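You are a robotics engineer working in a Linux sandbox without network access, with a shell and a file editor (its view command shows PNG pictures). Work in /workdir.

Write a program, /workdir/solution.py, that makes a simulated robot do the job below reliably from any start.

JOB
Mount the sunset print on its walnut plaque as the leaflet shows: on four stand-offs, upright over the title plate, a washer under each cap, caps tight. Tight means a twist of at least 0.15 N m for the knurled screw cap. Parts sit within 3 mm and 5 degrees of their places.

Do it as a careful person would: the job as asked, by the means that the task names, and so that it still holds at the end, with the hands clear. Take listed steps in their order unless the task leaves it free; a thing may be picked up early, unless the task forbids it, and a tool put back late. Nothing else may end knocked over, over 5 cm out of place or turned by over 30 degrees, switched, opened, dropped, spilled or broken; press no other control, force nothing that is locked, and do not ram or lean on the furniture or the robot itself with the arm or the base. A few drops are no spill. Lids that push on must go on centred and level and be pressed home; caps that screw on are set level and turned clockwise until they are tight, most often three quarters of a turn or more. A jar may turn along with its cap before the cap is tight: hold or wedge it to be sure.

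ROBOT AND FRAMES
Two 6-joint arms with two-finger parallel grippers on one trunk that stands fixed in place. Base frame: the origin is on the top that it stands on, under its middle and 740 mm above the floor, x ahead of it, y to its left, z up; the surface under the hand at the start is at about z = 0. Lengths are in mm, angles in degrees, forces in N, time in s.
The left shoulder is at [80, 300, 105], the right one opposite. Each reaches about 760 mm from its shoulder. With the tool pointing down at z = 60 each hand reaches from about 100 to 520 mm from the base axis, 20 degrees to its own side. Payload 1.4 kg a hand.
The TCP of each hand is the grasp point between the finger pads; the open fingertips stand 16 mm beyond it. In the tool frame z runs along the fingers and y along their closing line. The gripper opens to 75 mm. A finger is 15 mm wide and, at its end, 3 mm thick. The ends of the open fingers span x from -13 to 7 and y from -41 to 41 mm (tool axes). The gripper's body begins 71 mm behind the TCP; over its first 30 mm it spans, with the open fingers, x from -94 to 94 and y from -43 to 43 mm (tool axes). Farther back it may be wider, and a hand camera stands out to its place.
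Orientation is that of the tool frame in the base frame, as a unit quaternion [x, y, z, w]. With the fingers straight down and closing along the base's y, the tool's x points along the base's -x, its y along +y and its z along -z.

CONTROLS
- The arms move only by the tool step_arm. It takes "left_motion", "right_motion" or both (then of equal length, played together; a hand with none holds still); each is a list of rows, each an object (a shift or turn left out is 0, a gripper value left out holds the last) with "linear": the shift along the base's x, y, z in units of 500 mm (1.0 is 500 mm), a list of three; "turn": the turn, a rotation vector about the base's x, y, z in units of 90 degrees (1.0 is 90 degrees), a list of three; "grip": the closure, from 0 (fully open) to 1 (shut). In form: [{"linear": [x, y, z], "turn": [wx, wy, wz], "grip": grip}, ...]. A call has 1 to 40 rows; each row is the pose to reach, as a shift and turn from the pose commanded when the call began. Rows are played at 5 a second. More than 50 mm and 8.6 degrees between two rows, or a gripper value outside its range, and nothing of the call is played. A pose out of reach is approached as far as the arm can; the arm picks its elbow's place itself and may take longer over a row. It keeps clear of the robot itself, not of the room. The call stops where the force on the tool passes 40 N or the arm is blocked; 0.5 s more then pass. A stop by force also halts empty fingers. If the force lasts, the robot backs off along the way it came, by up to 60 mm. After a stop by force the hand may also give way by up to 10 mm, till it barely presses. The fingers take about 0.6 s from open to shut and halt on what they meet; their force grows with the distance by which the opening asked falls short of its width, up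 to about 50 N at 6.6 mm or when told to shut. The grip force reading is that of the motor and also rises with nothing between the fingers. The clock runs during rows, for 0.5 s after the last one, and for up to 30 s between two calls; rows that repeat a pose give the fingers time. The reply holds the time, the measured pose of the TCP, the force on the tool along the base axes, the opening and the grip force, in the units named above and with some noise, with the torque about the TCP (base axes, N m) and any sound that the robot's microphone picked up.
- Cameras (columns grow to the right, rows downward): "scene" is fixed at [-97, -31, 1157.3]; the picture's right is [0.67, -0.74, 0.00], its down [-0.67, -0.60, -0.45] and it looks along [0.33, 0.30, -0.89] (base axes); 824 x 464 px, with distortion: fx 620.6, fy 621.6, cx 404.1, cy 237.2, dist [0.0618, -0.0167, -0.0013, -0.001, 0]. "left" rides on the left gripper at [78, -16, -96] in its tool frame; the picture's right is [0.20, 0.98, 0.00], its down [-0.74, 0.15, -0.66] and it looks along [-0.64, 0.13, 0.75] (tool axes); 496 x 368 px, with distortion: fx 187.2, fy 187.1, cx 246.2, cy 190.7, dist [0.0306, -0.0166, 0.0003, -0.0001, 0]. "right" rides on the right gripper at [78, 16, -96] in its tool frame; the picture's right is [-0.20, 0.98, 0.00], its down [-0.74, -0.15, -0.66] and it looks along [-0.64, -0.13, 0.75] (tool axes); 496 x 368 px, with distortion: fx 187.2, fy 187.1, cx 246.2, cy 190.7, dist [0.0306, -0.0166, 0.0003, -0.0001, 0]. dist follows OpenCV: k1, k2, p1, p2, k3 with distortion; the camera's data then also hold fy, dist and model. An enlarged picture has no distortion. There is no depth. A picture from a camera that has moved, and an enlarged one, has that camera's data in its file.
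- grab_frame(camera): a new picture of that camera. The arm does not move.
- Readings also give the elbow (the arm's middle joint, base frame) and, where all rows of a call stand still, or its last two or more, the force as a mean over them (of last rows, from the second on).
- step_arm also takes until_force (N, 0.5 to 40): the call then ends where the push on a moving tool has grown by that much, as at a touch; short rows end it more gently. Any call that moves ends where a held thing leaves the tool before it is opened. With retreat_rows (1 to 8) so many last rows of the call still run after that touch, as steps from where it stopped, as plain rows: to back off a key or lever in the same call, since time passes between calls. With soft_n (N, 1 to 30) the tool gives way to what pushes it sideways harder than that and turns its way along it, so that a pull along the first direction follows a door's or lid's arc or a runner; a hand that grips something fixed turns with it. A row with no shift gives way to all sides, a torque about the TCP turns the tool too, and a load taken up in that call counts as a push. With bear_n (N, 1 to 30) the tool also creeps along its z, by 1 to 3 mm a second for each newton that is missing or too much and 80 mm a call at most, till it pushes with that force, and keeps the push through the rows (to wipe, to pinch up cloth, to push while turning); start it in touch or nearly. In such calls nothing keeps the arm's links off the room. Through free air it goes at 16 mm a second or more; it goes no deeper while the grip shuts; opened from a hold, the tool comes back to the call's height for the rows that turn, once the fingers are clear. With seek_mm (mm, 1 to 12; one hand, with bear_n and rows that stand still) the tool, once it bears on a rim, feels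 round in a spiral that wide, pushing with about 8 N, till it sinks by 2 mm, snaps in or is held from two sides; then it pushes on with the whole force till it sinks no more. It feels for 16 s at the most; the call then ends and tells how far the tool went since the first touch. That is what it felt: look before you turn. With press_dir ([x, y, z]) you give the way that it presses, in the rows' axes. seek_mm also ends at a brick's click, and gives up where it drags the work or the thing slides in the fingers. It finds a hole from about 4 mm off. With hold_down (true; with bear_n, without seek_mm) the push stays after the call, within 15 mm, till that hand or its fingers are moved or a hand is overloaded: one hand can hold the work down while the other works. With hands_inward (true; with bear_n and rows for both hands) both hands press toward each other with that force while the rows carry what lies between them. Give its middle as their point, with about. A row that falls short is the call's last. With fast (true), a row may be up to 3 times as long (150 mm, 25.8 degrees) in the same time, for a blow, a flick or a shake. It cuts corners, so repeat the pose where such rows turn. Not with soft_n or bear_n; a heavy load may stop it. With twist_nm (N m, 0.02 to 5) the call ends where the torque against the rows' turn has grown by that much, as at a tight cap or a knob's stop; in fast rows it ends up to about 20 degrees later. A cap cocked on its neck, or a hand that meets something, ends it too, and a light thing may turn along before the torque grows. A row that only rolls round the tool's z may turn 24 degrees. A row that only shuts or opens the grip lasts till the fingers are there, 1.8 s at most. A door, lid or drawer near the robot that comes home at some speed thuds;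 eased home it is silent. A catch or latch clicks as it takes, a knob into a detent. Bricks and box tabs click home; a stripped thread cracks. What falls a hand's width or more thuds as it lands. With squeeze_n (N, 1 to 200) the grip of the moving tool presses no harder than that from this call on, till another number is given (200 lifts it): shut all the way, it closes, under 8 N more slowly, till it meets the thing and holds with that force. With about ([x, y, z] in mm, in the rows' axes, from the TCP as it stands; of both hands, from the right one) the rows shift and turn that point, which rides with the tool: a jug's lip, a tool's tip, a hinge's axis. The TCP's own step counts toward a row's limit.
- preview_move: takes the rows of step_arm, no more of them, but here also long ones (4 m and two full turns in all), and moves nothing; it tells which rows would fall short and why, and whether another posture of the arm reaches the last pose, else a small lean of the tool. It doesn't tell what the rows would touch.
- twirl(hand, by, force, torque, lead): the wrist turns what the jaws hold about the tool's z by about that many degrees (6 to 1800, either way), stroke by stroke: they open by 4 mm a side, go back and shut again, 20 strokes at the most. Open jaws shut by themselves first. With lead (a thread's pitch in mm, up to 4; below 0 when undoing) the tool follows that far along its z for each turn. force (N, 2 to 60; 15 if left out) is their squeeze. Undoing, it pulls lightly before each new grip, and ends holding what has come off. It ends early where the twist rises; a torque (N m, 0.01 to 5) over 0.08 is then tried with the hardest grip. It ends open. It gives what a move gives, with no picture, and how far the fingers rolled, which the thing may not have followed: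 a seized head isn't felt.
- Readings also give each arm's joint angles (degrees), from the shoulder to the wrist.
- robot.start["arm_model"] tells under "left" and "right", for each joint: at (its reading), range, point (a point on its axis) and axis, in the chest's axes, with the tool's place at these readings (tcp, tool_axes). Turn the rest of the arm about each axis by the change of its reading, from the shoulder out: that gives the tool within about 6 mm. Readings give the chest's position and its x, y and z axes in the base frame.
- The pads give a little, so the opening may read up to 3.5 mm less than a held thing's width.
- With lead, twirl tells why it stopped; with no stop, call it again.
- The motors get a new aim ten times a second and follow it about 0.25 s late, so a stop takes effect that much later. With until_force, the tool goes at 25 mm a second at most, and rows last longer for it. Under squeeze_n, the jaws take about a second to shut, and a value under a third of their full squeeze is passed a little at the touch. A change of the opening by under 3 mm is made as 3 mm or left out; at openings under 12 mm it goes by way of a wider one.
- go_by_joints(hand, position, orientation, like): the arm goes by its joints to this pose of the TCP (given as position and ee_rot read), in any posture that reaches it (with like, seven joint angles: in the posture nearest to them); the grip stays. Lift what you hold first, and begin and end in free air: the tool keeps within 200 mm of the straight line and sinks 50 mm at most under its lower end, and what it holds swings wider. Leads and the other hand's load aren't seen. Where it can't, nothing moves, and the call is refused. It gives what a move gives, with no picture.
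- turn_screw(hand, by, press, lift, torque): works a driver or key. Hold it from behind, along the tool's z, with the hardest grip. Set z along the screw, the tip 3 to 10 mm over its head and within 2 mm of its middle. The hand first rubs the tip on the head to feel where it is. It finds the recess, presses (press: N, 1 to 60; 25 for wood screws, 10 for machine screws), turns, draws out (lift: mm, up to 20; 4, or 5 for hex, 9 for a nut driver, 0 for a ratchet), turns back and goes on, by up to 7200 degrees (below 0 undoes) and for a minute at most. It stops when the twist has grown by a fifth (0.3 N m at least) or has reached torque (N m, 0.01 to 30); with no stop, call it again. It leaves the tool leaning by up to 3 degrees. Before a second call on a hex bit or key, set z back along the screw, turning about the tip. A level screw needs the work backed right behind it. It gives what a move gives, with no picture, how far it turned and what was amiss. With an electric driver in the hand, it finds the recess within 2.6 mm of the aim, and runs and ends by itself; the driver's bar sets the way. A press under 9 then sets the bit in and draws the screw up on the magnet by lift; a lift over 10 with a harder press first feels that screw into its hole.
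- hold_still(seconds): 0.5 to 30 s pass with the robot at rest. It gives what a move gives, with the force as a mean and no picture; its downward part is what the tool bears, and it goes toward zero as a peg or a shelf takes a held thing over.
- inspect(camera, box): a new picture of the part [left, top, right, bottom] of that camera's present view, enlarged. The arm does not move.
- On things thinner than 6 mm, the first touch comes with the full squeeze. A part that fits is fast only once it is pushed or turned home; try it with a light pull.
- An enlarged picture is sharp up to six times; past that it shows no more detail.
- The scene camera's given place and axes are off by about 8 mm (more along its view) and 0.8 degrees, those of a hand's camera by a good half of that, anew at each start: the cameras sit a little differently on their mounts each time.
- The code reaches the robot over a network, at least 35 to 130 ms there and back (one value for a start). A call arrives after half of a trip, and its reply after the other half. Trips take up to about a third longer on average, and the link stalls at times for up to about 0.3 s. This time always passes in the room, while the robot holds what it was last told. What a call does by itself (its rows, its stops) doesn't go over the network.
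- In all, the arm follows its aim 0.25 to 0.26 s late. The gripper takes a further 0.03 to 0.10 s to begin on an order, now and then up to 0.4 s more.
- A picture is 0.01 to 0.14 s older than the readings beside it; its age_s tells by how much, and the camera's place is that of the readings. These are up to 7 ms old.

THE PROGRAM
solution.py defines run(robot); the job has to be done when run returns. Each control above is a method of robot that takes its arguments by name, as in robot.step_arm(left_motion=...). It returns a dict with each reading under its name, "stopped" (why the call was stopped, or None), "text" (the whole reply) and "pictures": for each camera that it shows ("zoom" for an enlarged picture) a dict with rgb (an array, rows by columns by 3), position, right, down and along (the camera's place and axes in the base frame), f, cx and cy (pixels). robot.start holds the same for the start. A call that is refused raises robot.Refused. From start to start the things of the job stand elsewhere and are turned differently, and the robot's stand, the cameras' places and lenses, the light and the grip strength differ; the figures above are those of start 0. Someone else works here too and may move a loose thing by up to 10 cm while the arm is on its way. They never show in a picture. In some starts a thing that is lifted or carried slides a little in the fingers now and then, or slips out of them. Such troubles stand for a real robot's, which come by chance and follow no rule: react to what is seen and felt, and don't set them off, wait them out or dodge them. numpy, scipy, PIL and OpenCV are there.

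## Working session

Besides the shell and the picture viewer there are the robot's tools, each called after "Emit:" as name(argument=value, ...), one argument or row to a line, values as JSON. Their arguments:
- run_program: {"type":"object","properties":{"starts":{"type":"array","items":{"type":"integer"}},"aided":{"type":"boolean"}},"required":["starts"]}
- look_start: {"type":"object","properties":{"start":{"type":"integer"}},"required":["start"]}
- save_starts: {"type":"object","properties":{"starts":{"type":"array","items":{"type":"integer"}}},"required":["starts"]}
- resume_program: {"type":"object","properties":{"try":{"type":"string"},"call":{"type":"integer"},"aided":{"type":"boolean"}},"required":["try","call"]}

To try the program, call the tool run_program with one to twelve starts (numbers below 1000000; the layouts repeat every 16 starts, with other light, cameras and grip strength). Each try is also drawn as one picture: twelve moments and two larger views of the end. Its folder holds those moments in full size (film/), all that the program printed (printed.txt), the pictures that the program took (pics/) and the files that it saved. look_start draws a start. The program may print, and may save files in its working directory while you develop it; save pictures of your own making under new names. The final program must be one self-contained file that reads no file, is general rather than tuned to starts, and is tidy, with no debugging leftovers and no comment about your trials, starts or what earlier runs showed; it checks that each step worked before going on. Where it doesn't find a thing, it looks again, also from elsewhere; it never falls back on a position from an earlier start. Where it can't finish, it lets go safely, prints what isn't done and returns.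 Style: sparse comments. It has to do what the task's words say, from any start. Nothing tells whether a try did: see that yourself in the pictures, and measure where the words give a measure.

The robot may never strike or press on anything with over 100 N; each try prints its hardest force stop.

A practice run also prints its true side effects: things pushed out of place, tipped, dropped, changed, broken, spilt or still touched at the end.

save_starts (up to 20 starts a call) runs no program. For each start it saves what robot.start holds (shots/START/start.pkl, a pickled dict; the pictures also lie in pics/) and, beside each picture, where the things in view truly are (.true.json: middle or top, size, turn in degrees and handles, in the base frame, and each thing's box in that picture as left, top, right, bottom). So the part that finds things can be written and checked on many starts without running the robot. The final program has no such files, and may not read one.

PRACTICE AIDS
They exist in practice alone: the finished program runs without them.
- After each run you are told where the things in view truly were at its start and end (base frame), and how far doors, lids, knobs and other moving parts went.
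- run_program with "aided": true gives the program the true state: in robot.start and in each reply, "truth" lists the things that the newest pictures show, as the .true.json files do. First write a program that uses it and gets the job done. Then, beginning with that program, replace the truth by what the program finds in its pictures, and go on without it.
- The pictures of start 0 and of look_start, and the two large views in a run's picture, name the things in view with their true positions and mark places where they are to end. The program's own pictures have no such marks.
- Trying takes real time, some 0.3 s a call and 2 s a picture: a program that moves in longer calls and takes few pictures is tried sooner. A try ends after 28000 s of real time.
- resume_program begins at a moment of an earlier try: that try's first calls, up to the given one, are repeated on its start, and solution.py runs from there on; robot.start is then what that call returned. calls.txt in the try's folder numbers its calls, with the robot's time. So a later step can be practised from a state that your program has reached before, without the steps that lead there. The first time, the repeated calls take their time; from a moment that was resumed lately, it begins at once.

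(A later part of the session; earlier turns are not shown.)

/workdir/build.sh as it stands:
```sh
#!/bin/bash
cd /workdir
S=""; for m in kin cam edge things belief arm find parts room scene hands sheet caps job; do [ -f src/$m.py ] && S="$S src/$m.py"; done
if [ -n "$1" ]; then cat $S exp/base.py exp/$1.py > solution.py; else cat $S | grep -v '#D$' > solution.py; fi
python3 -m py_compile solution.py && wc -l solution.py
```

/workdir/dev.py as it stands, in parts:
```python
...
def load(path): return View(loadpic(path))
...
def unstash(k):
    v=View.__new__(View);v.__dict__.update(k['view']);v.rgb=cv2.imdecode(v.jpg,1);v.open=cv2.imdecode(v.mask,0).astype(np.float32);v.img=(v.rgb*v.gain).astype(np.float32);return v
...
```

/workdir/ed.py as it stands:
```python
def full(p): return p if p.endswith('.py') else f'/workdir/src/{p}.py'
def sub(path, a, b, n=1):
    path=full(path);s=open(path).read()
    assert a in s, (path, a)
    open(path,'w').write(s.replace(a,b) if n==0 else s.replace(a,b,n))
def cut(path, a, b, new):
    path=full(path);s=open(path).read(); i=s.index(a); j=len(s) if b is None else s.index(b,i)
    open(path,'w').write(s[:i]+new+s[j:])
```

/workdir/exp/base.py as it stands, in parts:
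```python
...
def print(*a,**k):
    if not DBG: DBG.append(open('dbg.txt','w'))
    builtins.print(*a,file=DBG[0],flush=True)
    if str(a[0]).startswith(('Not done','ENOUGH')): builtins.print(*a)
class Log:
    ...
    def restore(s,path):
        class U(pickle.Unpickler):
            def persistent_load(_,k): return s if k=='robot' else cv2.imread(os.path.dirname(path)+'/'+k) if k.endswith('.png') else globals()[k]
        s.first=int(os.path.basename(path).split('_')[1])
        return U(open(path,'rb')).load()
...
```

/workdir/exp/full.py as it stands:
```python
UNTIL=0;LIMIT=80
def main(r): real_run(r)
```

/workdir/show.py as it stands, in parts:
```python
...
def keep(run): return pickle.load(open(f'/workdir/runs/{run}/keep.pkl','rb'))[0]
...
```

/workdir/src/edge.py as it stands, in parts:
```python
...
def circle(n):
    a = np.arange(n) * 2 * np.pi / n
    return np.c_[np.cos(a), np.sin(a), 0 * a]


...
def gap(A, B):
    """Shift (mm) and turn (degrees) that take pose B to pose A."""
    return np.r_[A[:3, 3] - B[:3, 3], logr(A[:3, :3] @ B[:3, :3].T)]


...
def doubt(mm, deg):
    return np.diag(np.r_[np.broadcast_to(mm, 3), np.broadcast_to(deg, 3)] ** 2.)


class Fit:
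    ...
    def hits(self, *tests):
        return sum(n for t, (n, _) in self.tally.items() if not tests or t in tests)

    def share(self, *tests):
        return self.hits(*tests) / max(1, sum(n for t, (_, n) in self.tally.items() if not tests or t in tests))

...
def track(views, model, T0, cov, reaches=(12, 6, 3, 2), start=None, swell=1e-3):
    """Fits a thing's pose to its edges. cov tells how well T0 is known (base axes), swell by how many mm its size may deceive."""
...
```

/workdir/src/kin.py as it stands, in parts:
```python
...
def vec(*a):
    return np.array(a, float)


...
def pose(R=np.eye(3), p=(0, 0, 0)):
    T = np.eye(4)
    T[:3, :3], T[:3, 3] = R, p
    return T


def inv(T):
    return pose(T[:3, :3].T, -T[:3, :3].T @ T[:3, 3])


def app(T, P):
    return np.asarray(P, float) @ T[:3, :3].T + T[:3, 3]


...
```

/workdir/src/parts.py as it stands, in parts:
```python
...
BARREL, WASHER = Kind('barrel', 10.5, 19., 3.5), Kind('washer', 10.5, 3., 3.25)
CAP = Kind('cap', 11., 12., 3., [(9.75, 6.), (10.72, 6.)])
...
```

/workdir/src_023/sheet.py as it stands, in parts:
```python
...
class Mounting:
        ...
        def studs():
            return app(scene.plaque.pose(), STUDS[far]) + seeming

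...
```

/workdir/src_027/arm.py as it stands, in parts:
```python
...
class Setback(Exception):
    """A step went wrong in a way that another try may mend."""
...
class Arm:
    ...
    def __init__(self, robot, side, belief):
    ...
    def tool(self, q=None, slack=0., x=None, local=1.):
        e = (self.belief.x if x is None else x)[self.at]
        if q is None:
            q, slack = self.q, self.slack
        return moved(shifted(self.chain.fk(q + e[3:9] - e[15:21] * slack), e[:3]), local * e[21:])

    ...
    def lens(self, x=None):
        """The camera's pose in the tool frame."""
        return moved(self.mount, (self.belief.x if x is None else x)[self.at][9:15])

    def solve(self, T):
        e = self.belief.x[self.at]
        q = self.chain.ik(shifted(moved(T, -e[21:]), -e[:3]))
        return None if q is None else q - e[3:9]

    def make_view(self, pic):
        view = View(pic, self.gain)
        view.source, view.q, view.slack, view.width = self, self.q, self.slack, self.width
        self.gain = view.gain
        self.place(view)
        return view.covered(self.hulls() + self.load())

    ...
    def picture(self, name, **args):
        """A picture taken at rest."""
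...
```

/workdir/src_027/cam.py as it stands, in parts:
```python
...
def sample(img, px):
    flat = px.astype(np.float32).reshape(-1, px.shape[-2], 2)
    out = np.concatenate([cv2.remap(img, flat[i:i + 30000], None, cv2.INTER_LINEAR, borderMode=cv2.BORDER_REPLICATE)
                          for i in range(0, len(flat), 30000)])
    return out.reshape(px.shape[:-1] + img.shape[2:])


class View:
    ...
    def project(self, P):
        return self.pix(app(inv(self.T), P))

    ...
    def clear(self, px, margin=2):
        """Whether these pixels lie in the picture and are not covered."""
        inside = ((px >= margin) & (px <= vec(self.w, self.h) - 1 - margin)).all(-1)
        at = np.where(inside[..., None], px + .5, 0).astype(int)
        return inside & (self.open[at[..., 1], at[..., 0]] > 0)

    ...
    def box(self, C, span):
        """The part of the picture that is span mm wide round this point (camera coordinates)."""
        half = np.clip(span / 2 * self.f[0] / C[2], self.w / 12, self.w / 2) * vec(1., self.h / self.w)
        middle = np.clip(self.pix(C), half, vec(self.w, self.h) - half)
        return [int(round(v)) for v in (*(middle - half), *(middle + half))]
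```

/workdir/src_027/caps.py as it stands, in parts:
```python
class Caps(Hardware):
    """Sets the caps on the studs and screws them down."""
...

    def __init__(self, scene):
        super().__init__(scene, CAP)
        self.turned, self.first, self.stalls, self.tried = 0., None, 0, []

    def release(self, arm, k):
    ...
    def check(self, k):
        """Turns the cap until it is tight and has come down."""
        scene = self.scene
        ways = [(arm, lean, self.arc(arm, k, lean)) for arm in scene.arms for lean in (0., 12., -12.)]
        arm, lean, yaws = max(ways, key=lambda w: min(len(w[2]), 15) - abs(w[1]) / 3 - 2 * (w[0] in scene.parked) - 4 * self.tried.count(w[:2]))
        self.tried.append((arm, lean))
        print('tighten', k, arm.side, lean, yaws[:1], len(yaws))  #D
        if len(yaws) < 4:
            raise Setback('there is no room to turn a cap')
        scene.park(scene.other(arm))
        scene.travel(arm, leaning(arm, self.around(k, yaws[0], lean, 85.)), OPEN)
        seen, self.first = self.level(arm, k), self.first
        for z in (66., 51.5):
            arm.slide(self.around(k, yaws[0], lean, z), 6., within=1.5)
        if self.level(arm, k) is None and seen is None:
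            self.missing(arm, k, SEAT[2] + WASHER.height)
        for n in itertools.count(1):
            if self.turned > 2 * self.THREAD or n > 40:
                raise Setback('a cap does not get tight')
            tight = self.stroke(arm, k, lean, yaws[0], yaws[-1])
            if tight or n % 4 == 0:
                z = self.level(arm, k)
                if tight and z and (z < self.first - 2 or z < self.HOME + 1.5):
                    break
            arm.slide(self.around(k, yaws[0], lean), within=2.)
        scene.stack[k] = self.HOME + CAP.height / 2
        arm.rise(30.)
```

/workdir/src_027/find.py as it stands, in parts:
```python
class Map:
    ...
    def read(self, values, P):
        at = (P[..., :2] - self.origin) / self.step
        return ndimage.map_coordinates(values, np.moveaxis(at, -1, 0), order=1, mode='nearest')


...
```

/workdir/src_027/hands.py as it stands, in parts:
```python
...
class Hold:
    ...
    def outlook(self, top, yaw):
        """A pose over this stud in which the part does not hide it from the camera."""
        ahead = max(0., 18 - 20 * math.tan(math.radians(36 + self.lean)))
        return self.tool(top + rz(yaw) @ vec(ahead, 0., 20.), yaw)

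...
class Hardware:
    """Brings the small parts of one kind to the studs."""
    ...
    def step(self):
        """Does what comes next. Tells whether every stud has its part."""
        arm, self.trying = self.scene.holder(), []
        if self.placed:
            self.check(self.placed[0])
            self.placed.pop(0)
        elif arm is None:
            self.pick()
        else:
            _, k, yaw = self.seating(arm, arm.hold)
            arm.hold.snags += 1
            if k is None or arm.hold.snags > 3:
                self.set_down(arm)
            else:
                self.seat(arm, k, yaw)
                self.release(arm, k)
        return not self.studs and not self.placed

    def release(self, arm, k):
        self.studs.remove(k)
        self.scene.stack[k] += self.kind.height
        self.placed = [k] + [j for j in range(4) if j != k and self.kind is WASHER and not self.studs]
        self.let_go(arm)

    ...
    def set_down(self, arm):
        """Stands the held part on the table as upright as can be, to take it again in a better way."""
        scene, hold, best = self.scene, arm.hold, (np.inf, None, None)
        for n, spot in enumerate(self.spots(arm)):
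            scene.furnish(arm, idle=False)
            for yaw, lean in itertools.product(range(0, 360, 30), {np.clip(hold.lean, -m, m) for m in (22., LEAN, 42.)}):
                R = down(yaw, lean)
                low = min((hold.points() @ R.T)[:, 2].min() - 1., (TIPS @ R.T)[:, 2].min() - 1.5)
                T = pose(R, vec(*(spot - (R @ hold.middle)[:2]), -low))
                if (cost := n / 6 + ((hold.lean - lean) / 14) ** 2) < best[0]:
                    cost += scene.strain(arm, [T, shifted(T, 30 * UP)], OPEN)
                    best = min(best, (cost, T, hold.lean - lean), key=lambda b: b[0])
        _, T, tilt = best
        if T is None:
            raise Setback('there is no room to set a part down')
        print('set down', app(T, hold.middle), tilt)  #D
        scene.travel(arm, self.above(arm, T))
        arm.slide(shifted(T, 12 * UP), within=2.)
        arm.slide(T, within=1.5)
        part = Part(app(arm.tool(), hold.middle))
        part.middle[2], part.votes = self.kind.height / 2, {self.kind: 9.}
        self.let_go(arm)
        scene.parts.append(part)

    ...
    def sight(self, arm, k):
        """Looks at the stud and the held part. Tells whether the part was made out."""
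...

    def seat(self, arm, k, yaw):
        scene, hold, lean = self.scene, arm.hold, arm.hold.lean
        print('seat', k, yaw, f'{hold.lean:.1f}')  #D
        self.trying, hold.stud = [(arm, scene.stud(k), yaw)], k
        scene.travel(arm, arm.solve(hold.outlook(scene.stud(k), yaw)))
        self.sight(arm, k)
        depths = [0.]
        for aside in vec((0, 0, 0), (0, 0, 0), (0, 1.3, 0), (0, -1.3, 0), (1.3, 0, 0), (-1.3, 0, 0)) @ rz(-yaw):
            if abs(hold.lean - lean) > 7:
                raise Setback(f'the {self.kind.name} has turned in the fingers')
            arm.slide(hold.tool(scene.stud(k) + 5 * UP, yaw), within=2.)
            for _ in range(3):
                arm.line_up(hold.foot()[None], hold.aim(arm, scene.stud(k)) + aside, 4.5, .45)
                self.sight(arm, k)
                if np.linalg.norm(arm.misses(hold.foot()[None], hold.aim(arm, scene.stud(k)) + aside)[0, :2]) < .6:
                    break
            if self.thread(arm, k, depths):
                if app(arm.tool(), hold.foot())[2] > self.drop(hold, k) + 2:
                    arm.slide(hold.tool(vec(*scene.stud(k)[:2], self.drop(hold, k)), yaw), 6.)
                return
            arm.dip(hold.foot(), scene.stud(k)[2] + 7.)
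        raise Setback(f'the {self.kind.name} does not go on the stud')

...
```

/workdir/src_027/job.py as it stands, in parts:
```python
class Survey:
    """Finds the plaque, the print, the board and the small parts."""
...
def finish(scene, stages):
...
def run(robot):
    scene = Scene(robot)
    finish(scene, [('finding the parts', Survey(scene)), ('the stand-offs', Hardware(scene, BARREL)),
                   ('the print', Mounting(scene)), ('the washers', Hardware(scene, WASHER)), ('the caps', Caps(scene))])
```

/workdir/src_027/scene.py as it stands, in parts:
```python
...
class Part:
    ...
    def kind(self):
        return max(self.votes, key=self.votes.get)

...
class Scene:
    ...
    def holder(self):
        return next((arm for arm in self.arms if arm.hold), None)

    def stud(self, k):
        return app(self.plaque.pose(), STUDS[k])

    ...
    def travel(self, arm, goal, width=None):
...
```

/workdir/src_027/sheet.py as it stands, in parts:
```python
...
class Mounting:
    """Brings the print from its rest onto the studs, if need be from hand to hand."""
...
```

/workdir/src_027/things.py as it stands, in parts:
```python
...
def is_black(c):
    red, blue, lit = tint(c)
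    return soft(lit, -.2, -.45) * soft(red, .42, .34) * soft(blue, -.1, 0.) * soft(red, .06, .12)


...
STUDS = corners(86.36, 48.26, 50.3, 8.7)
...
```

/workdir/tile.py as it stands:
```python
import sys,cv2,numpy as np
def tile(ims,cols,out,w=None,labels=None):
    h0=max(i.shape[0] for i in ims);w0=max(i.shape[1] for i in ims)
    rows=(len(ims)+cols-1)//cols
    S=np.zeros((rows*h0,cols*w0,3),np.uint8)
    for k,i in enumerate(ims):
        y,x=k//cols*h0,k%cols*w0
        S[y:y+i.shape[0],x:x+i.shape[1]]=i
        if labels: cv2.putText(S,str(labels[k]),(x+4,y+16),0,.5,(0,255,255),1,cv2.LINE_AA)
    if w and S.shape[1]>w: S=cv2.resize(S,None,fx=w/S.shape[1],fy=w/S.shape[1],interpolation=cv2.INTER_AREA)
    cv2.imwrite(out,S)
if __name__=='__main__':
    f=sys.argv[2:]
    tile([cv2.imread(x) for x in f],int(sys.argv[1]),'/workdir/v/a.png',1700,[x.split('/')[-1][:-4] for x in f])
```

```bash
cd /workdir && cat > t28.py <<'EOF'
import sys
exec(open('/workdir/dev.py').read())
rows=[]
for d in sorted(sum((glob.glob(f'/workdir/runs/{r}_start*') for r in sys.argv[1:]),[])):
    try: K=pickle.load(open(d+'/keep.pkl','rb'))[0]
    except Exception: continue
    S=[k for k in K if k['tag']=='sight']
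    last=None
    for i,k in enumerate(S):
        if k['kind'] not in('cap','washer'): continue
        v=unstash(k);top=app(k['plaque'],STUDS[k['k']])
        H=v.T@inv(k['lens'])@k['H']
        if H[2,3]-top[2]<(20 if k['kind']=='cap' else 15.5): continue
        T=pose(p=vec(*top[:2],41.5))
        fit=track([v],WASHER.model,T,doubt((1.,1.,.7),1.),(20,10,5,2))
        P=np.concatenate([r*circle(24) for r in (5.5,7,8.5)])+(*top[:2],43.)
        px=v.project(P);ok=v.clear(px);c=sample(v.img,px[None])[0]
        Q=np.concatenate([r*circle(24) for r in (13.,)])+(*top[:2],40.)
        qx=v.project(Q);ok2=v.clear(qx);c2=sample(v.img,qx[None])[0]
        print(os.path.basename(d),i,k['kind'],k['k'],f"share {fit.share():.2f} black {fit.share(black_edge):.2f} hits {fit.hits():3d} off {np.linalg.norm(gap(fit.T,T)[:2]):.1f} | seen {ok.mean():.2f} black {is_black(c)[ok].mean() if ok.any() else -1:.2f} lit {np.median(c[ok].max(-1)) if ok.any() else -1:.0f} out {is_black(c2)[ok2].mean() if ok2.any() else -1:.2f}")
EOF
python3 t28.py 026 027 > o1.txt 2>&1; echo CAP; grep " cap " o1.txt | sort -k6,6n | head -30; grep -c " cap " o1.txt; echo WASHER;  grep " washer " o1.txt | sort -k6,6nr | head -20; grep -c " washer " o1.txt
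```

```text
CAP
027_start92 44 cap 3 share 0.21 black 0.00 hits  14 off 1.6 | seen 1.00 black 0.01 lit 254 out 0.00
027_start92 53 cap 3 share 0.22 black 0.00 hits  13 off 1.0 | seen 1.00 black 0.00 lit 237 out 0.00
027_start80 57 cap 2 share 0.72 black 0.90 hits  49 off 1.0 | seen 1.00 black 0.85 lit 52 out 0.08
027_start80 33 cap 0 share 0.74 black 0.88 hits  50 off 0.4 | seen 1.00 black 0.85 lit 59 out 0.36
026_start73 28 cap 3 share 0.75 black 1.00 hits  36 off 0.4 | seen 0.67 black 0.97 lit 76 out 0.00
026_start75 26 cap 3 share 0.76 black 1.00 hits  41 off 0.1 | seen 0.74 black 1.00 lit 55 out 0.00
026_start64 36 cap 3 share 0.77 black 1.00 hits  40 off 0.4 | seen 0.75 black 0.98 lit 60 out 0.00
026_start74 34 cap 2 share 0.78 black 1.00 hits  42 off 0.7 | seen 0.74 black 1.00 lit 69 out 0.00
027_start80 29 cap 1 share 0.78 black 1.00 hits  45 off 0.0 | seen 0.89 black 0.93 lit 61 out 0.00
027_start83 28 cap 0 share 0.78 black 0.92 hits  53 off 0.2 | seen 1.00 black 0.85 lit 51 out 0.32
027_start81 25 cap 1 share 0.79 black 1.00 hits  46 off 0.2 | seen 0.96 black 0.93 lit 72 out 0.00
027_start92 36 cap 0 share 0.79 black 0.97 hits  46 off 0.3 | seen 0.92 black 0.97 lit 65 out 0.30
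026_start72 44 cap 3 share 0.80 black 1.00 hits  44 off 0.2 | seen 0.83 black 0.97 lit 60 out 0.00
026_start75 36 cap 2 share 0.80 black 1.00 hits  40 off 0.2 | seen 0.68 black 1.00 lit 51 out 0.00
027_start82 57 cap 0 share 0.80 black 0.97 hits  44 off 1.0 | seen 0.85 black 0.94 lit 52 out 0.00
026_start79 39 cap 3 share 0.81 black 1.00 hits  26 off 0.1 | seen 0.50 black 1.00 lit 56 out 0.00
027_start80 81 cap 1 share 0.81 black 1.00 hits  47 off 0.0 | seen 0.90 black 0.92 lit 62 out 0.00
027_start83 35 cap 3 share 0.81 black 1.00 hits  48 off 0.4 | seen 0.96 black 1.00 lit 55 out 0.00
027_start94 40 cap 3 share 0.81 black 1.00 hits  46 off 0.8 | seen 0.89 black 0.93 lit 70 out 0.00
027_start81 39 cap 3 share 0.82 black 1.00 hits  46 off 0.2 | seen 0.82 black 0.95 lit 59 out 0.00
027_start93 59 cap 2 share 0.82 black 0.96 hits  56 off 0.1 | seen 1.00 black 0.83 lit 51 out 0.01
027_start94 51 cap 0 share 0.82 black 1.00 hits  50 off 0.2 | seen 1.00 black 0.96 lit 72 out 0.09
026_start69 37 cap 0 share 0.83 black 1.00 hits  39 off 0.3 | seen 0.71 black 0.98 lit 52 out 0.00
026_start75 44 cap 2 share 0.83 black 1.00 hits  49 off 0.1 | seen 0.94 black 0.88 lit 51 out 0.00
027_start81 43 cap 2 share 0.83 black 1.00 hits  50 off 0.6 | seen 0.96 black 0.94 lit 70 out 0.00
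027_start85 25 cap 3 share 0.83 black 1.00 hits  49 off 0.3 | seen 0.96 black 0.88 lit 57 out 0.00
026_start73 39 cap 1 share 0.84 black 1.00 hits  51 off 0.2 | seen 1.00 black 0.85 lit 65 out 0.40
027_start92 27 cap 1 share 0.84 black 0.97 hits  49 off 0.2 | seen 0.94 black 0.92 lit 72 out 0.02
027_start94 32 cap 1 share 0.84 black 1.00 hits  47 off 0.1 | seen 0.81 black 0.97 lit 65 out 0.00
026_start64 25 cap 1 share 0.85 black 1.00 hits  40 off 0.6 | seen 0.69 black 1.00 lit 76 out 0.00
104
WASHER
026_start79 30 washer 0 share 0.57 black 0.57 hits   8 off 3.1 | seen 0.25 black 0.11 lit 125 out 0.03
026_start65 17 washer 0 share 0.33 black 0.03 hits  17 off 0.6 | seen 0.68 black 0.00 lit 90 out 0.00
026_start78 23 washer 0 share 0.33 black 0.11 hits  18 off 0.4 | seen 0.88 black 0.02 lit 93 out 0.12
026_start68 74 washer 0 share 0.32 black 0.05 hits  18 off 1.0 | seen 0.78 black 0.09 lit 68 out 0.01
027_start86 16 washer 2 share 0.32 black 0.00 hits  18 off 0.8 | seen 0.94 black 0.04 lit 222 out 0.00
027_start87 24 washer 3 share 0.32 black 0.00 hits  19 off 0.9 | seen 0.93 black 0.00 lit 321 out 0.00
027_start94 25 washer 0 share 0.32 black 0.10 hits  19 off 2.5 | seen 1.00 black 0.03 lit 84 out 0.04
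026_start65 14 washer 1 share 0.31 black 0.03 hits  15 off 1.3 | seen 0.60 black 0.00 lit 92 out 0.00
026_start67 15 washer 0 share 0.31 black 0.03 hits  17 off 1.3 | seen 0.72 black 0.08 lit 76 out 0.00
026_start73 21 washer 2 share 0.31 black 0.00 hits  13 off 0.3 | seen 0.62 black 0.00 lit 262 out 0.00
026_start79 24 washer 2 share 0.31 black 0.00 hits  16 off 1.6 | seen 0.68 black 0.04 lit 275 out 0.00
027_start82 26 washer 0 share 0.31 black 0.00 hits  17 off 0.7 | seen 0.79 black 0.22 lit 117 out 0.32
027_start87 18 washer 0 share 0.31 black 0.05 hits  20 off 1.3 | seen 1.00 black 0.08 lit 75 out 0.01
026_start75 12 washer 0 share 0.30 black 0.03 hits  15 off 1.4 | seen 0.62 black 0.03 lit 97 out 0.00
027_start87 21 washer 1 share 0.30 black 0.07 hits  20 off 1.2 | seen 1.00 black 0.11 lit 84 out 0.00
026_start70 13 washer 2 share 0.29 black 0.00 hits  16 off 0.6 | seen 0.76 black 0.00 lit 194 out 0.00
027_start93 27 washer 0 share 0.29 black 0.04 hits  19 off 0.8 | seen 1.00 black 0.04 lit 95 out 0.00
026_start68 78 washer 1 share 0.28 black 0.04 hits  11 off 0.4 | seen 0.60 black 0.09 lit 75 out 0.07
026_start69 14 washer 3 share 0.28 black 0.00 hits  12 off 1.3 | seen 0.58 black 0.00 lit 194 out 0.00
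026_start74 15 washer 1 share 0.28 black 0.07 hits  14 off 1.5 | seen 0.61 black 0.02 lit 92 out 0.00
98
```

```bash
cd /workdir && sed -n 95,175p src/arm.py; sed -n 285,314p src/arm.py
```

```text
    def solve(self, T):
        e = self.belief.x[self.at]
        q = self.chain.ik(shifted(moved(T, -e[21:]), -e[:3]))
        return None if q is None else q - e[3:9]

    def make_view(self, pic):
        view = View(pic, self.gain)
        view.source, view.q, view.slack, view.width = self, self.q, self.slack, self.width
        self.gain = view.gain
        self.place(view)
        return view.covered(self.hulls() + self.load())

    def hulls(self):
        return [app(self.tool(), hull) for hull in hand_hulls(self.width)]

    def load(self):
        return [app(self.tool(), self.hold.points())] if self.hold else []

    def camera(self, view, x=None):
        return self.tool(view.q, view.slack, x, self.near(view.q)) @ self.lens(x)

    def shake(self, view):
        """How far (mm, degrees) the camera may have been from there."""
        return self.LOCAL * math.sqrt(1.02 - self.near(view.q) ** 2)

    def place(self, view):
        view.T = self.camera(view)

    def find_fingers(self, views):
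        """Learns from the fingers' outline where the camera sits on the hand."""
        bare = [v.bare() for v in views]
        for v in bare:
            v.T = self.mount
        along = self.mount[:3, 2]
        fit = max((track(bare, finger_model, np.eye(4), doubt(6., .3), (14, 8, 4, 2, 2), pose(p=d * along))
                   for d in (-7, 0, 7)), key=Fit.hits)
        tip = vec(3., 0., 12.)
        seen = app(inv(self.mount) @ fit.T, tip)
        if fit.share() > .55 and fit.spread(tip) < 1.5:
            self.belief.learn(lambda x: app(self.lens(x), seen) - tip, self.at, np.eye(3) * .7 ** 2)

    def call(self, name, **args):
        reply = getattr(self.robot, name)(**args)
        self.note(reply)
        return reply

    def play(self, aims, grip=None, **options):
        """Plays joint aims as rows."""
        fk, rows, last = self.chain.fk, [], self.aim
        for aim in aims:
            aim = np.clip(aim, self.chain.lo + .1, self.chain.hi - .1)
            n = int(stride(fk(aim), fk(last)) / (138 if options.get('fast') else 46)) + 1
            rows += [last + (aim - last) * (i + 1) / n for i in range(n)]
            last = aim
        for i in range(0, len(rows), 40):
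            part = rows[i:i + 40]
            steps = [gap(fk(aim), fk(self.aim)) for aim in part]
            motion = [{'linear': (d[:3] / 500).tolist(), 'turn': (d[3:] / 90).tolist()} for d in steps]
            if grip is not None:
                motion = [dict(row, grip=1 - grip / 75) for row in motion]
            self.aim = part[-1]
            reply = self.call('step_arm', **{self.side + '_motion': motion}, **options)
            if reply['stopped']:
                self.aim = self.q
                raise Stopped(reply['stopped'])
            if 'out of reach' in reply['text']:
                short = np.abs(self.aim - self.q).max()
                self.settle()
                if short > 8:
                    raise Setback('a pose is out of reach')

    def settle(self):
        """Makes the commanded pose, from which rows count, the present one."""
        q = self.q
        T = self.chain.fk(q)
        with contextlib.suppress(self.robot.Refused):
            reply = self.robot.go_by_joints(hand=self.side, position=T[:3, 3].tolist(), like=self.joints,
                                            orientation=Rot.from_matrix(T[:3, :3]).as_quat().tolist())
            self.aim = q
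            self.note(reply)
            at, on = (app(self.tool(self.q + d * shoulder, self.slack), point)[2] for d in (0., 1.))
            self.jog(goal := self.q + shoulder * (z - at) / (on - at))
            if app(self.tool(), point)[2] < free:
                break
            self.kick[1, 1] += .45 * (goal - self.q)[1]

    def grip(self, width, rows=2, **options):
        self.play([self.aim] * rows, grip=width, **options)

    def widen(self, width):
        """Opens the fingers in small steps, so that they push what they meet and do not strike it."""
        steps = np.arange(width, self.width + 3., -3.3)[::-1]
        self.call('step_arm', **{self.side + '_motion': [{'grip': 1 - w / 75} for w in (*steps, width)]})

    def picture(self, name, **args):
        """A picture taken at rest."""
        for _ in range(3):
            pic, = getattr(self.robot, name)(camera=self.side, **args)['pictures'].values()
            if stride(View(pic).T, self.chain.fk(self.q) @ self.mount) < 1.2:
                break
            self.call('hold_still', seconds=.5)
        return self.make_view(pic)

    def look(self):
        self.wide = self.picture('grab_frame')
        return self.wide

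    def zoom(self, point, span):
        """An enlarged picture, span mm wide at this point."""
        return self.picture('inspect', box=self.wide.box(app(inv(self.tool() @ self.lens()), point), span))
```

```bash
cd /workdir && python3 - <<'EOF'
from ed import *
sub('hands','''        arm, self.trying = self.scene.holder(), []
        if self.placed:
''','''        arm, self.trying = self.scene.holder(), []
        if arm and arm.hold.kind is not self.kind:
            self.set_down(arm)
        elif self.placed:
''')
sub('hands','''        return not self.studs and not self.placed

    def release(self, arm, k):
        self.studs.remove(k)
        self.scene.stack[k] += self.kind.height
        self.placed = [k] + [j for j in range(4) if j != k and self.kind is WASHER and not self.studs]
''','''        return self.done()

    def done(self):
        return not self.studs and not self.placed

    def release(self, arm, k):
        """Lets go of the part. It has to be checked, and after the last one so have the others."""
        stack = self.scene.stack
        self.studs.remove(k)
        stack[k] += self.kind.height
        self.placed = [k] + [j for j in range(4) if j != k and stack[j] == stack[k] and not self.studs]
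''')
sub('hands','''        part.middle[2], part.votes = self.kind.height / 2, {self.kind: 9.}''','''        part.middle[2], part.votes = hold.kind.height / 2, {hold.kind: 9.}''')
sub('hands','''    def seat(self, arm, k, yaw):
        scene, hold, lean = self.scene, arm.hold, arm.hold.lean
        print('seat', k, yaw, f'{hold.lean:.1f}')  #D
        self.trying, hold.stud = [(arm, scene.stud(k), yaw)], k
        scene.travel(arm, arm.solve(hold.outlook(scene.stud(k), yaw)))
        self.sight(arm, k)
        depths = [0.]
''','''    def approach(self, arm, k, yaw):
        self.scene.travel(arm, arm.solve(arm.hold.outlook(self.scene.stud(k), yaw)))
        self.sight(arm, k)

    def seat(self, arm, k, yaw):
        scene, hold, lean, depths = self.scene, arm.hold, arm.hold.lean, [0.]
        print('seat', k, yaw, f'{hold.lean:.1f}')  #D
        self.trying, hold.stud = [(arm, scene.stud(k), yaw)], k
        self.approach(arm, k, yaw)
''')
sub('arm','''        return self.picture('inspect', box=self.wide.box(app(inv(self.tool() @ self.lens()), point), span))''','''        self.close = self.picture('inspect', box=self.wide.box(app(inv(self.tool() @ self.lens()), point), span))
        return self.close''')
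sub('caps','''    def __init__(self, scene):
        super().__init__(scene, CAP)
        self.turned, self.first, self.stalls, self.tried = 0., None, 0, []
''','''    def __init__(self, scene, washers):
        super().__init__(scene, CAP)
        self.washers, self.turned, self.first, self.stalls, self.tried = washers, 0., None, 0, []

    def step(self):
        if self.washers.done():
            return super().step()
        self.washers.step()
        return False

    def recover(self):
        (super() if self.washers.done() else self.washers).recover()

    def approach(self, arm, k, yaw):
        """Also looks whether the washer is still there; if not, it has to be seen to first."""
        super().approach(arm, k, yaw)
        face = np.concatenate([r * circle(24) for r in (5.5, 7., 8.5)]) + (*self.scene.stud(k)[:2], self.scene.stack[k])
        px = arm.close.project(face)
        black = is_black(sample(arm.close.img, px[None])[0])[arm.close.clear(px)]
        print('  washer', len(black), black.sum() / max(1, len(black)))  #D
        if len(black) > 25 and black.mean() < .4:
            self.washers.placed = [k]
            raise Setback('a washer has left its stud')
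''')
sub('caps','''        scene.stack[k] = self.HOME + CAP.height / 2
''','''        if z < self.HOME - 1.5 and self.turned > 1.4 * self.THREAD:
            print('Not done: one cap has no washer under it.')
        scene.stack[k] = self.HOME + CAP.height / 2
''')
sub('job','''    finish(scene, [('finding the parts', Survey(scene)), ('the stand-offs', Hardware(scene, BARREL)),
                   ('the print', Mounting(scene)), ('the washers', Hardware(scene, WASHER)), ('the caps', Caps(scene))])''','''    washers = Hardware(scene, WASHER)
    finish(scene, [('finding the parts', Survey(scene)), ('the stand-offs', Hardware(scene, BARREL)),
                   ('the print', Mounting(scene)), ('the washers', washers), ('the caps', Caps(scene, washers))])''')
EOF
sed -n 32,57p src/arm.py; cat res.sh exp/res.py 2>/dev/null; cat t12.py
```

```text
class Arm:
    """One arm. Joint angles are as read; poses are true ones, as far as the belief knows the arm's errors."""
    SOFT, FRICTION = vec(.7, .7, .7, 3., 3., 3.), vec(.45, .2, .2, .55, .55, .75)
    LOCAL = np.r_[[1.2] * 3, [.3] * 3]

    def __init__(self, robot, side, belief):
        self.robot, self.side, self.belief = robot, side, belief
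        self.chain = Chain(side, robot.start['arm_model'][side], robot.start['chest position'][2])
        self.trim, self.kick, self.gain, self.hold = np.zeros((2, 6)), np.zeros((2, 6)), np.ones(3), None
        # base shift, joint offsets, camera shift and turn, backlash, what remains near the present posture
        self.at = belief.add(np.r_[np.zeros(15), [.1] * 6, np.zeros(6)],
                             np.r_[[25.] * 3, 1., 1., 1., 4., 3., 3., [6.] * 3, [.5] * 3, [.05] * 6, self.LOCAL])
        self.aim = self.q = self.angles(robot.start)
        self.note(robot.start)
        home = self.chain.fk(self.q)
        self.mount = inv(home) @ View(robot.start['pictures'][side]).T
        belief.learn(lambda x: gap(self.tool(x=x), home)[:3], self.at, doubt(4., 0.)[:3, :3])
        self.wide = self.make_view(robot.start['pictures'][side])

    def angles(self, reply):
        """The joint angles, refined by the position, which is read more finely."""
        q = self.chain.angles(reply[self.side + '_joint angles'])
        p = self.chain.fk(q)[:3, 3]
        J = np.stack([(self.chain.fk(q + d * 1e-3)[:3, 3] - p) * 1e3 for d in np.eye(6)], 1)
        return q + np.linalg.solve(J.T @ J + 9 * np.eye(6), J.T @ (reply[self.side + '_position'] - p))

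#!/bin/bash
# ./res.sh RUN CALL [UNTIL]: build a solution that resumes from the checkpoint of that call
cd /workdir; f=$(ls /workdir/runs/$1/ck_$2_*.pkl | tail -1)
cat > exp/res.py <<F
UNTIL=${3:-0}
def main(r): finish(*r.restore('$f'))
F
./build.sh res; echo $f
exec(open('dev.py').read())
cases={14:(136,253),3:(167,267),5:(163,257),0:(153,254),10:(136,249),11:(122,217),6:(144,316),15:(157,-189),4:(122,-417)}
for L,p in cases.items():
    S=layout(L);S.stray=None
    S.robot=Fake()
    for off in (-6,0,6):
        kind=CAP;S.stack=[43.]*4;S.mounted=True;S.things=[S.plaque,S.board]
        S.parts=[q for q in S.parts if math.dist(q.middle[:2],p)>20 and q.kind is CAP];part=Part(vec(*p,6.));part.votes={kind:9.};S.parts.append(part)
        for a in S.arms:
            if off==-6: a.j4=S.belief.x[a.at[6]]
            S.belief.x[a.at[6]]=off
        H=Caps(S);t=time.time()
        out=[]
        for a in S.arms:
            c,arm,_,T=H.plan([part],[a])
            if T is None: out.append(f'{a.side} -');continue
            q=arm.solve(T);ab=H.above(arm,T)
            S.furnish(arm,idle=False)
            out.append(f'{a.side} {c:.1f} yaw {heading(-T[:3,0]):.0f} q {q.round()} gap {own_gap(arm,[q],OPEN)[0]:.0f} above '+('None' if ab is None else f'{arm.tool(ab)[2,3]-T[2,3]:.0f} {S.room.clearance(arm,[ab],OPEN)[0]:.0f}'))
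        print(L,p,off,round(S.left.j4,1),' | '.join(out),f'{time.time()-t:.1f}s')
```

```bash
cd /workdir && python3 - <<'EOF'
from ed import *
sub('arm','''        self.wide = self.make_view(robot.start['pictures'][side])''','''        self.wide = self.close = self.make_view(robot.start['pictures'][side])''')
EOF
sed -i 's/H=Caps(S);/H=Caps(S,None);/' t12.py; timeout 500 python3 t12.py 2>&1 | cut -c1-230
```

```text
14 (136, 253) -6 2.6 left - | right 10.5 yaw 135 q [ 72.  55.  52.  57.  37. -55.] gap 140 above 45 15 1.1s
14 (136, 253) 0 2.6 left 13.3 yaw 15 q [ -3.  15. 137.  68. -10. -13.] gap 2 above 45 9 | right 10.5 yaw 135 q [ 72.  55.  52.  51.  37. -55.] gap 140 above 45 15 1.2s
14 (136, 253) 6 2.6 left 3.9 yaw 15 q [ -7.  -9. 146.  57.  -6. -20.] gap 2 above 45 12 | right 10.5 yaw 135 q [ 72.  55.  52.  45.  37. -55.] gap 140 above 45 15 0.7s
3 (167, 267) -6 -2.6 left 1.1 yaw 30 q [  1. -10. 142.  64.  -4. -30.] gap 8 above 45 19 | right 9.3 yaw 75 q [80. 51. 59. 43. -2.  6.] gap 123 above 45 3 0.2s
3 (167, 267) 0 -2.6 left 0.5 yaw 30 q [ -5. -23. 147.  55.   2. -36.] gap 15 above 45 26 | right 9.3 yaw 75 q [80. 51. 59. 37. -2.  6.] gap 123 above 45 3 0.1s
3 (167, 267) 6 -2.6 left 0.5 yaw 15 q [ -9. -21. 146.  48.   2. -25.] gap 9 above 45 24 | right 9.3 yaw 75 q [80. 51. 59. 31. -2.  6.] gap 123 above 45 3 0.1s
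5 (163, 257) -6 -4.3 left 0.8 yaw 15 q [-11. -19. 146.  60.  -1. -28.] gap 7 above 45 21 | right 8.2 yaw 120 q [ 75.  56.  49.  57.  23. -39.] gap 131 above 35 6 0.2s
5 (163, 257) 0 -4.3 left 0.5 yaw -90 q [-35. -24. 149.  56.  -1.  53.] gap 11 above 45 12 | right 8.2 yaw 120 q [ 75.  56.  49.  51.  23. -39.] gap 131 above 35 6 0.2s
5 (163, 257) 6 -4.3 left 0.5 yaw -75 q [-32. -22. 147.  49.  -1.  41.] gap 10 above 45 20 | right 8.2 yaw 120 q [ 75.  56.  49.  45.  23. -39.] gap 131 above 35 6 0.2s
0 (153, 254) -6 -0.1 left 3.1 yaw 15 q [ -7.  -1. 139.  69.  -7. -19.] gap 5 above 45 13 | right 9.2 yaw 135 q [ 77.  59.  40.  68.  29. -55.] gap 137 above 45 11 0.6s
0 (153, 254) 0 -0.1 left 1.4 yaw 15 q [-10. -13. 144.  60.  -4. -23.] gap 7 above 45 19 | right 9.2 yaw 135 q [ 77.  59.  40.  62.  29. -55.] gap 137 above 45 11 0.3s
0 (153, 254) 6 -0.1 left 0.8 yaw 15 q [-16. -26. 149.  51.   1. -30.] gap 10 above 45 22 | right 9.2 yaw 135 q [ 77.  59.  40.  56.  29. -55.] gap 137 above 45 11 0.2s
10 (136, 249) -6 0.9 left - | right 8.0 yaw -30 q [69. 64. 41. 74. 34. 99.] gap 88 above 25 6 1.2s
10 (136, 249) 0 0.9 left 4.6 yaw 15 q [ -8.  -6. 143.  63. -10. -17.] gap 1 above 45 11 | right 8.0 yaw -30 q [69. 64. 41. 68. 34. 99.] gap 88 above 25 6 0.7s
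10 (136, 249) 6 0.9 left 2.8 yaw 15 q [ -8.  -6. 143.  57. -10. -17.] gap 6 above 45 17 | right 8.0 yaw -30 q [69. 64. 41. 62. 34. 99.] gap 88 above 25 6 0.4s
11 (122, 217) -6 4.1 left 5.3 yaw -15 q [-35.   8. 136.  73. -10. -14.] gap 4 above 35 6 | right 8.0 yaw -30 q [69. 54. 62. 65. 31. 99.] gap 90 above 45 13 0.8s
11 (122, 217) 0 4.1 left 2.2 yaw -15 q [-41. -16. 145.  62.  -5. -23.] gap 3 above 45 16 | right 8.0 yaw -30 q [69. 54. 62. 59. 31. 99.] gap 90 above 45 13 0.4s
11 (122, 217) 6 4.1 left 1.3 yaw -15 q [-41. -16. 145.  56.  -5. -23.] gap 9 above 45 22 | right 8.0 yaw -30 q [69. 54. 62. 53. 31. 99.] gap 90 above 45 13 0.3s
6 (144, 316) -6 -3.0 left 4.9 yaw 60 q [ 40.   9. 137.  70. -12. -19.] gap 13 above 45 13 | right - 0.7s
6 (144, 316) 0 -3.0 left 1.5 yaw 60 q [ 33. -16. 147.  58.  -6. -28.] gap 5 above 45 18 | right - 0.2s
6 (144, 316) 6 -3.0 left 1.2 yaw 60 q [ 33. -16. 147.  52.  -6. -28.] gap 13 above 45 25 | right - 0.2s
15 (157, -189) -6 1.5 left 2.0 yaw -45 q [-79.  54.  47.  74.   4. -29.] gap 116 above 45 20 | right 1.0 yaw 15 q [ 44. -17. 143.  59.   0.  27.] gap 14 above 45 22 0.2s
15 (157, -189) 0 1.5 left 1.9 yaw -45 q [-79.  54.  47.  68.   4. -29.] gap 120 above 25 17 | right 0.9 yaw 15 q [ 44. -17. 143.  53.   0.  27.] gap 21 above 45 30 0.2s
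15 (157, -189) 6 1.5 left 1.8 yaw 15 q [-70.  58.  44.  72. -15. -81.] gap 108 above 25 16 | right 0.9 yaw 30 q [ 47. -15. 142.  46.   0.  15.] gap 9 above 45 19 0.2s
4 (122, -417) -6 -1.8 left - | right 1.0 yaw -105 q [-73. -19. 145.  59.   2.  33.] gap 10 above 45 15 0.1s
4 (122, -417) 0 -1.8 left - | right 0.7 yaw 45 q [-44. -30. 151.  58.   2. -88.] gap 12 above 45 13 0.1s
4 (122, -417) 6 -1.8 left - | right 0.7 yaw 45 q [-44. -30. 151.  52.   2. -88.] gap 17 above 45 16 0.1s
```

```bash
cd /workdir && cat > exp/res.py <<'EOF'
UNTIL=0;LIMIT=150
def main(r):
    scene,stages=r.restore('/workdir/runs/027_start92/ck_553_Caps.pkl')
    w=stages[0][1].washers=Hardware(scene,WASHER);w.studs=[]
    finish(scene,stages)
EOF
./build.sh res && python3 lint.py
```

```text
2875 solution.py
globals? {}
attrs? {'block_diag': 'track', 'go_by_joints': 'settle', 'equations': 'hand_faces', '__traceback__': 'carry_out'}
unused ['glob', 'io', 'persistent_id', 'persistent_load', 'real_run', 'show', 'sys']
```

Emit:
resume_program(
  try="027_start92",
  call=553,
  aided=true,
)

```text
start 92: the program ran to its end; ended at 1253 s after 147 calls; force stops 0; side effects: none; picture: runs/028_start92/film.png
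truly, at the start (base frame, mm): walnut plaque middle [277.0, 417.0, 25.0], turned -90.0 degrees; sunset metal print middle [227.0, 706.0, 41.0], turned -60.0 degrees; stand-off barrel middle [413.0, 264.0, 10.0], turned -103.0 degrees; nylon washer middle [244.0, 182.0, 19.0], turned -174.0 degrees; stand-off barrel middle [322.0, 70.0, 18.0], turned -1.0 degrees; nylon washer middle [250.0, 131.0, 19.0], turned -174.0 degrees; stand-off barrel middle [165.0, 186.0, 10.0], turned 107.0 degrees; nylon washer middle [255.0, 79.0, 19.0], turned -174.0 degrees; stand-off barrel middle [432.0, 362.0, 10.0], turned 135.0 degrees; nylon washer middle [261.0, 27.0, 19.0], turned -174.0 degrees; knurled screw cap middle [519.0, 53.0, 6.0], turned 151.0 degrees; knurled screw cap middle [333.0, 114.0, 14.0], turned -85.0 degrees; knurled screw cap middle [457.0, 171.0, 6.0], turned 58.0 degrees; knurled screw cap middle [371.0, 23.0, 14.0], turned -108.0 degrees; window frame middle [463.0, -210.0, 14.0], turned -92.0 degrees; transfer card middle [291.0, -205.0, 14.0], turned -87.0 degrees
truly, at the end (base frame, mm): walnut plaque middle [275.0, 416.0, 25.0], turned -90.0 degrees; sunset metal print middle [283.0, 415.0, 40.0], turned -89.0 degrees; nylon washer middle [236.0, 329.0, 42.0], turned -140.0 degrees; stand-off barrel middle [333.0, 330.0, 29.0], turned 132.0 degrees; stand-off barrel middle [331.0, 502.0, 29.0], turned 1.0 degrees; nylon washer middle [332.0, 330.0, 42.0], turned -32.0 degrees; nylon washer middle [331.0, 501.0, 42.0], turned -16.0 degrees; knurled screw cap middle [235.0, 501.0, 49.0], turned 43.0 degrees; knurled screw cap middle [331.0, 502.0, 49.0], turned 176.0 degrees; knurled screw cap middle [236.0, 329.0, 49.0], turned -132.0 degrees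; knurled screw cap middle [332.0, 330.0, 49.0], turned -65.0 degrees; print rest middle [226.0, 706.0, 20.0], turned -63.0 degrees; register board middle [298.0, -480.0, 15.0], turned -90.0 degrees; small photo panel middle [283.0, -672.0, 18.0], turned -88.0 degrees; panel rest middle [283.0, -760.0, 9.0], turned -90.0 degrees; small photo panel middle [283.0, -848.0, 18.0], turned -89.0 degrees
```

```bash
cd /workdir && cut -c1-190 runs/028_start92/dbg.txt | grep -vE "^    (plaque|held|miss)" | head -90
```

```text
== Caps call 553 cpu 2 real 41.7
pick cap left [331.5 112.2  14. ] 1.8 of 1
  seen cap 0.86 [3.06 1.4  0.18] [ 0.03 -0.06  1.  ]
  shut 20.4 [-1.08 -0.08 -1.71  0.03  0.05 -0.31] [ 1.3 -0.8  5.3]
seat 3 315 -2.7
  washer 72 0.017592158
SETBACK a washer has left its stud ['step', 'step', 'seat', 'approach']
set down [154. 604.   7.] 0.0
  regard left 1.0 [-13.  -8. 164.]
  check 0.26 18 z 41.5 [-0.26 -0.13  0.05  0.01 -0.    0.  ]
  regard left 2.5 [-56.  67. 140.]
  check 0.19 13 z 41.4 [ 0.    0.74 -0.14 -0.11  0.05 -0.  ]
search 1
SETBACK the washer is not on its stud ['step', 'step', 'check', 'missing']
pick washer left [336.96 502.63  49.3 ] -5.1 of 2
  seen washer 0.22 [11.74  5.33  0.3 ] [0.8  0.02 0.6 ]
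SETBACK the washer cannot be made out where it was ['step', 'step', 'pick', 'examine']
pick washer left [381.03 598.87   1.5 ] 1.9 of 1
  seen washer 0.97 [ 3.11  2.65 -0.65] [-0. -0.  1.]
  seen washer 0.96 [-0.56  0.24  0.36] [-0.01  0.    1.  ]
  seen washer 0.96 [ 0.63  0.19 -0.12] [-0. -0.  1.]
  shut 19.6 [ 1.01  0.82 -0.85  0.1  -0.03  0.17] [-0.5 -2.   3.5]
seat 3 300 -0.0
  dip 8.0 [0.47 0.8  7.99] [ 0.34  0.79  0.23 -0.23 -0.43  0.74] [-0.5 -0.9  0.2]
  check 0.84 57 z 41.2 [-0.45 -1.99 -0.35  0.19  0.22 -0.  ]
pick cap left [154.39 600.42   6.  ] 0.7 of 1
  seen cap 0.84 [-0.27  1.95  1.24] [-0.06  0.04  1.  ]
  shut 20.7 [-0.57 -0.51  0.4   0.08  0.04  0.04] [-0.5 -0.4  3.4]
seat 3 315 -4.3
  washer 72 0.9677643
  dip 3.4 [ 0.22 -0.75  3.27] [ 0.37  1.56  0.37 -0.13 -0.47 -0.5 ] [-2.3 -2.3  2.8]
tighten 3 left 0.0 [500] 21
  check 0.88 71 z 54.1 [ 0.15 -0.55  1.45 -0.02  0.53  0.16]
  check 0.97 78 z 53.4 [-0.01 -0.32  0.81  1.    0.5   0.04]
  stroke False False w 20.4 turned 199 of 0 [-0.34 -1.48  1.07 -0.94 -0.1   1.29] [1.6 2.3 0.7] [ 0.04 -0.14  0.05] [-0.   -0.76 -0.5 ]
  stroke False False w 20.7 turned 200 of 199 [-0.49 -1.25  0.66 -0.65 -0.23  1.11] [1.3 1.5 0. ] [ 0.03 -0.16  0.11] [-0.57 -0.11 -0.31]
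  stroke False False w 21.0 turned 200 of 399 [-0.42 -1.42  0.86 -0.87 -0.55  1.13] [1.6 3.3 1.5] [ 0.   -0.01  0.07] [-0.94  0.55 -0.09]
  stroke False False w 20.4 turned 199 of 599 [-0.44 -1.19  0.88 -0.87 -0.56  1.34] [1.1 2.1 1.8] [ 0.12 -0.11  0.07] [-0.9   0.75  1.23]
  check 0.95 76 z 51.2 [ 0.23 -0.33  0.79  0.85  0.59 -0.02]
  stroke False False w 20.7 turned 200 of 798 [-0.27 -1.34  0.79 -0.59  0.22  1.24] [2.3 1.7 1.4] [-0.03  0.    0.06] [-0.1   0.46 -0.12]
  stroke True False w 20.7 turned 200 of 998 [-0.47 -1.39  0.81 -0.74 -0.23  1.01] [2.7 3.3 1.6] [-0.04  0.03  0.07] [-0.26  0.29 -0.38]
  stroke True False w 20.2 turned 199 of 1198 [-0.5  -1.38  0.89 -0.77 -0.54  1.41] [2.9 3.9 1.3] [-0.04  0.03  0.07] [-0.78  1.16  0.24]
  ! 690 step_arm stopped in row 10 (left hand): the torque grew by the amount asked; the commanded pose is now the measured one []
  stroke True True w 20.7 turned 50 of 1397 [0. 0. 0. 0. 0. 0.] [0.7 2.2 0.4] [-0.01 -0.04 -0.22] [-0.76 -1.34  0.06]
   twist 2 0.4 0.16
   twist 4 0.6 0.38
  check 0.91 73 z 49.4 [ 0.2  -0.2   0.42  0.61  0.47 -0.04]
END 700 54.2 min cpu 15
```

View /workdir/runs/028_start92/film.png

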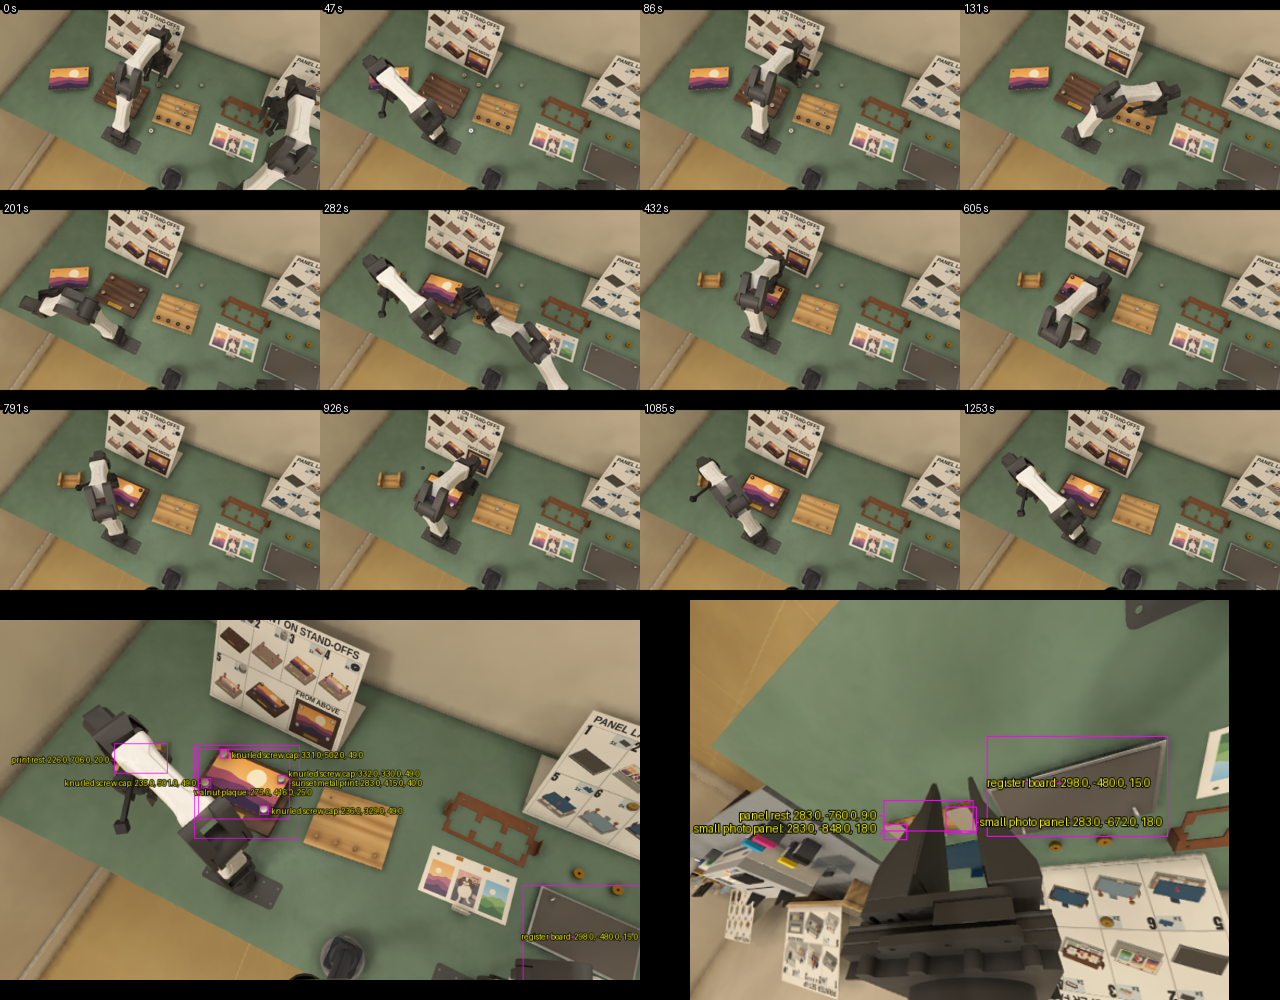

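```bash
cd /workdir && echo 'UNTIL=0;LIMIT=170
def main(r): real_run(r)' > exp/full.py && ./build.sh full && python3 lint.py && rm -rf src_029 && cp -r src src_029
```

```text
2872 solution.py
globals? {}
attrs? {'block_diag': 'track', 'go_by_joints': 'settle', 'equations': 'hand_faces', '__traceback__': 'carry_out'}
unused ['glob', 'io', 'persistent_id', 'persistent_load', 'restore', 'show', 'sys']
```

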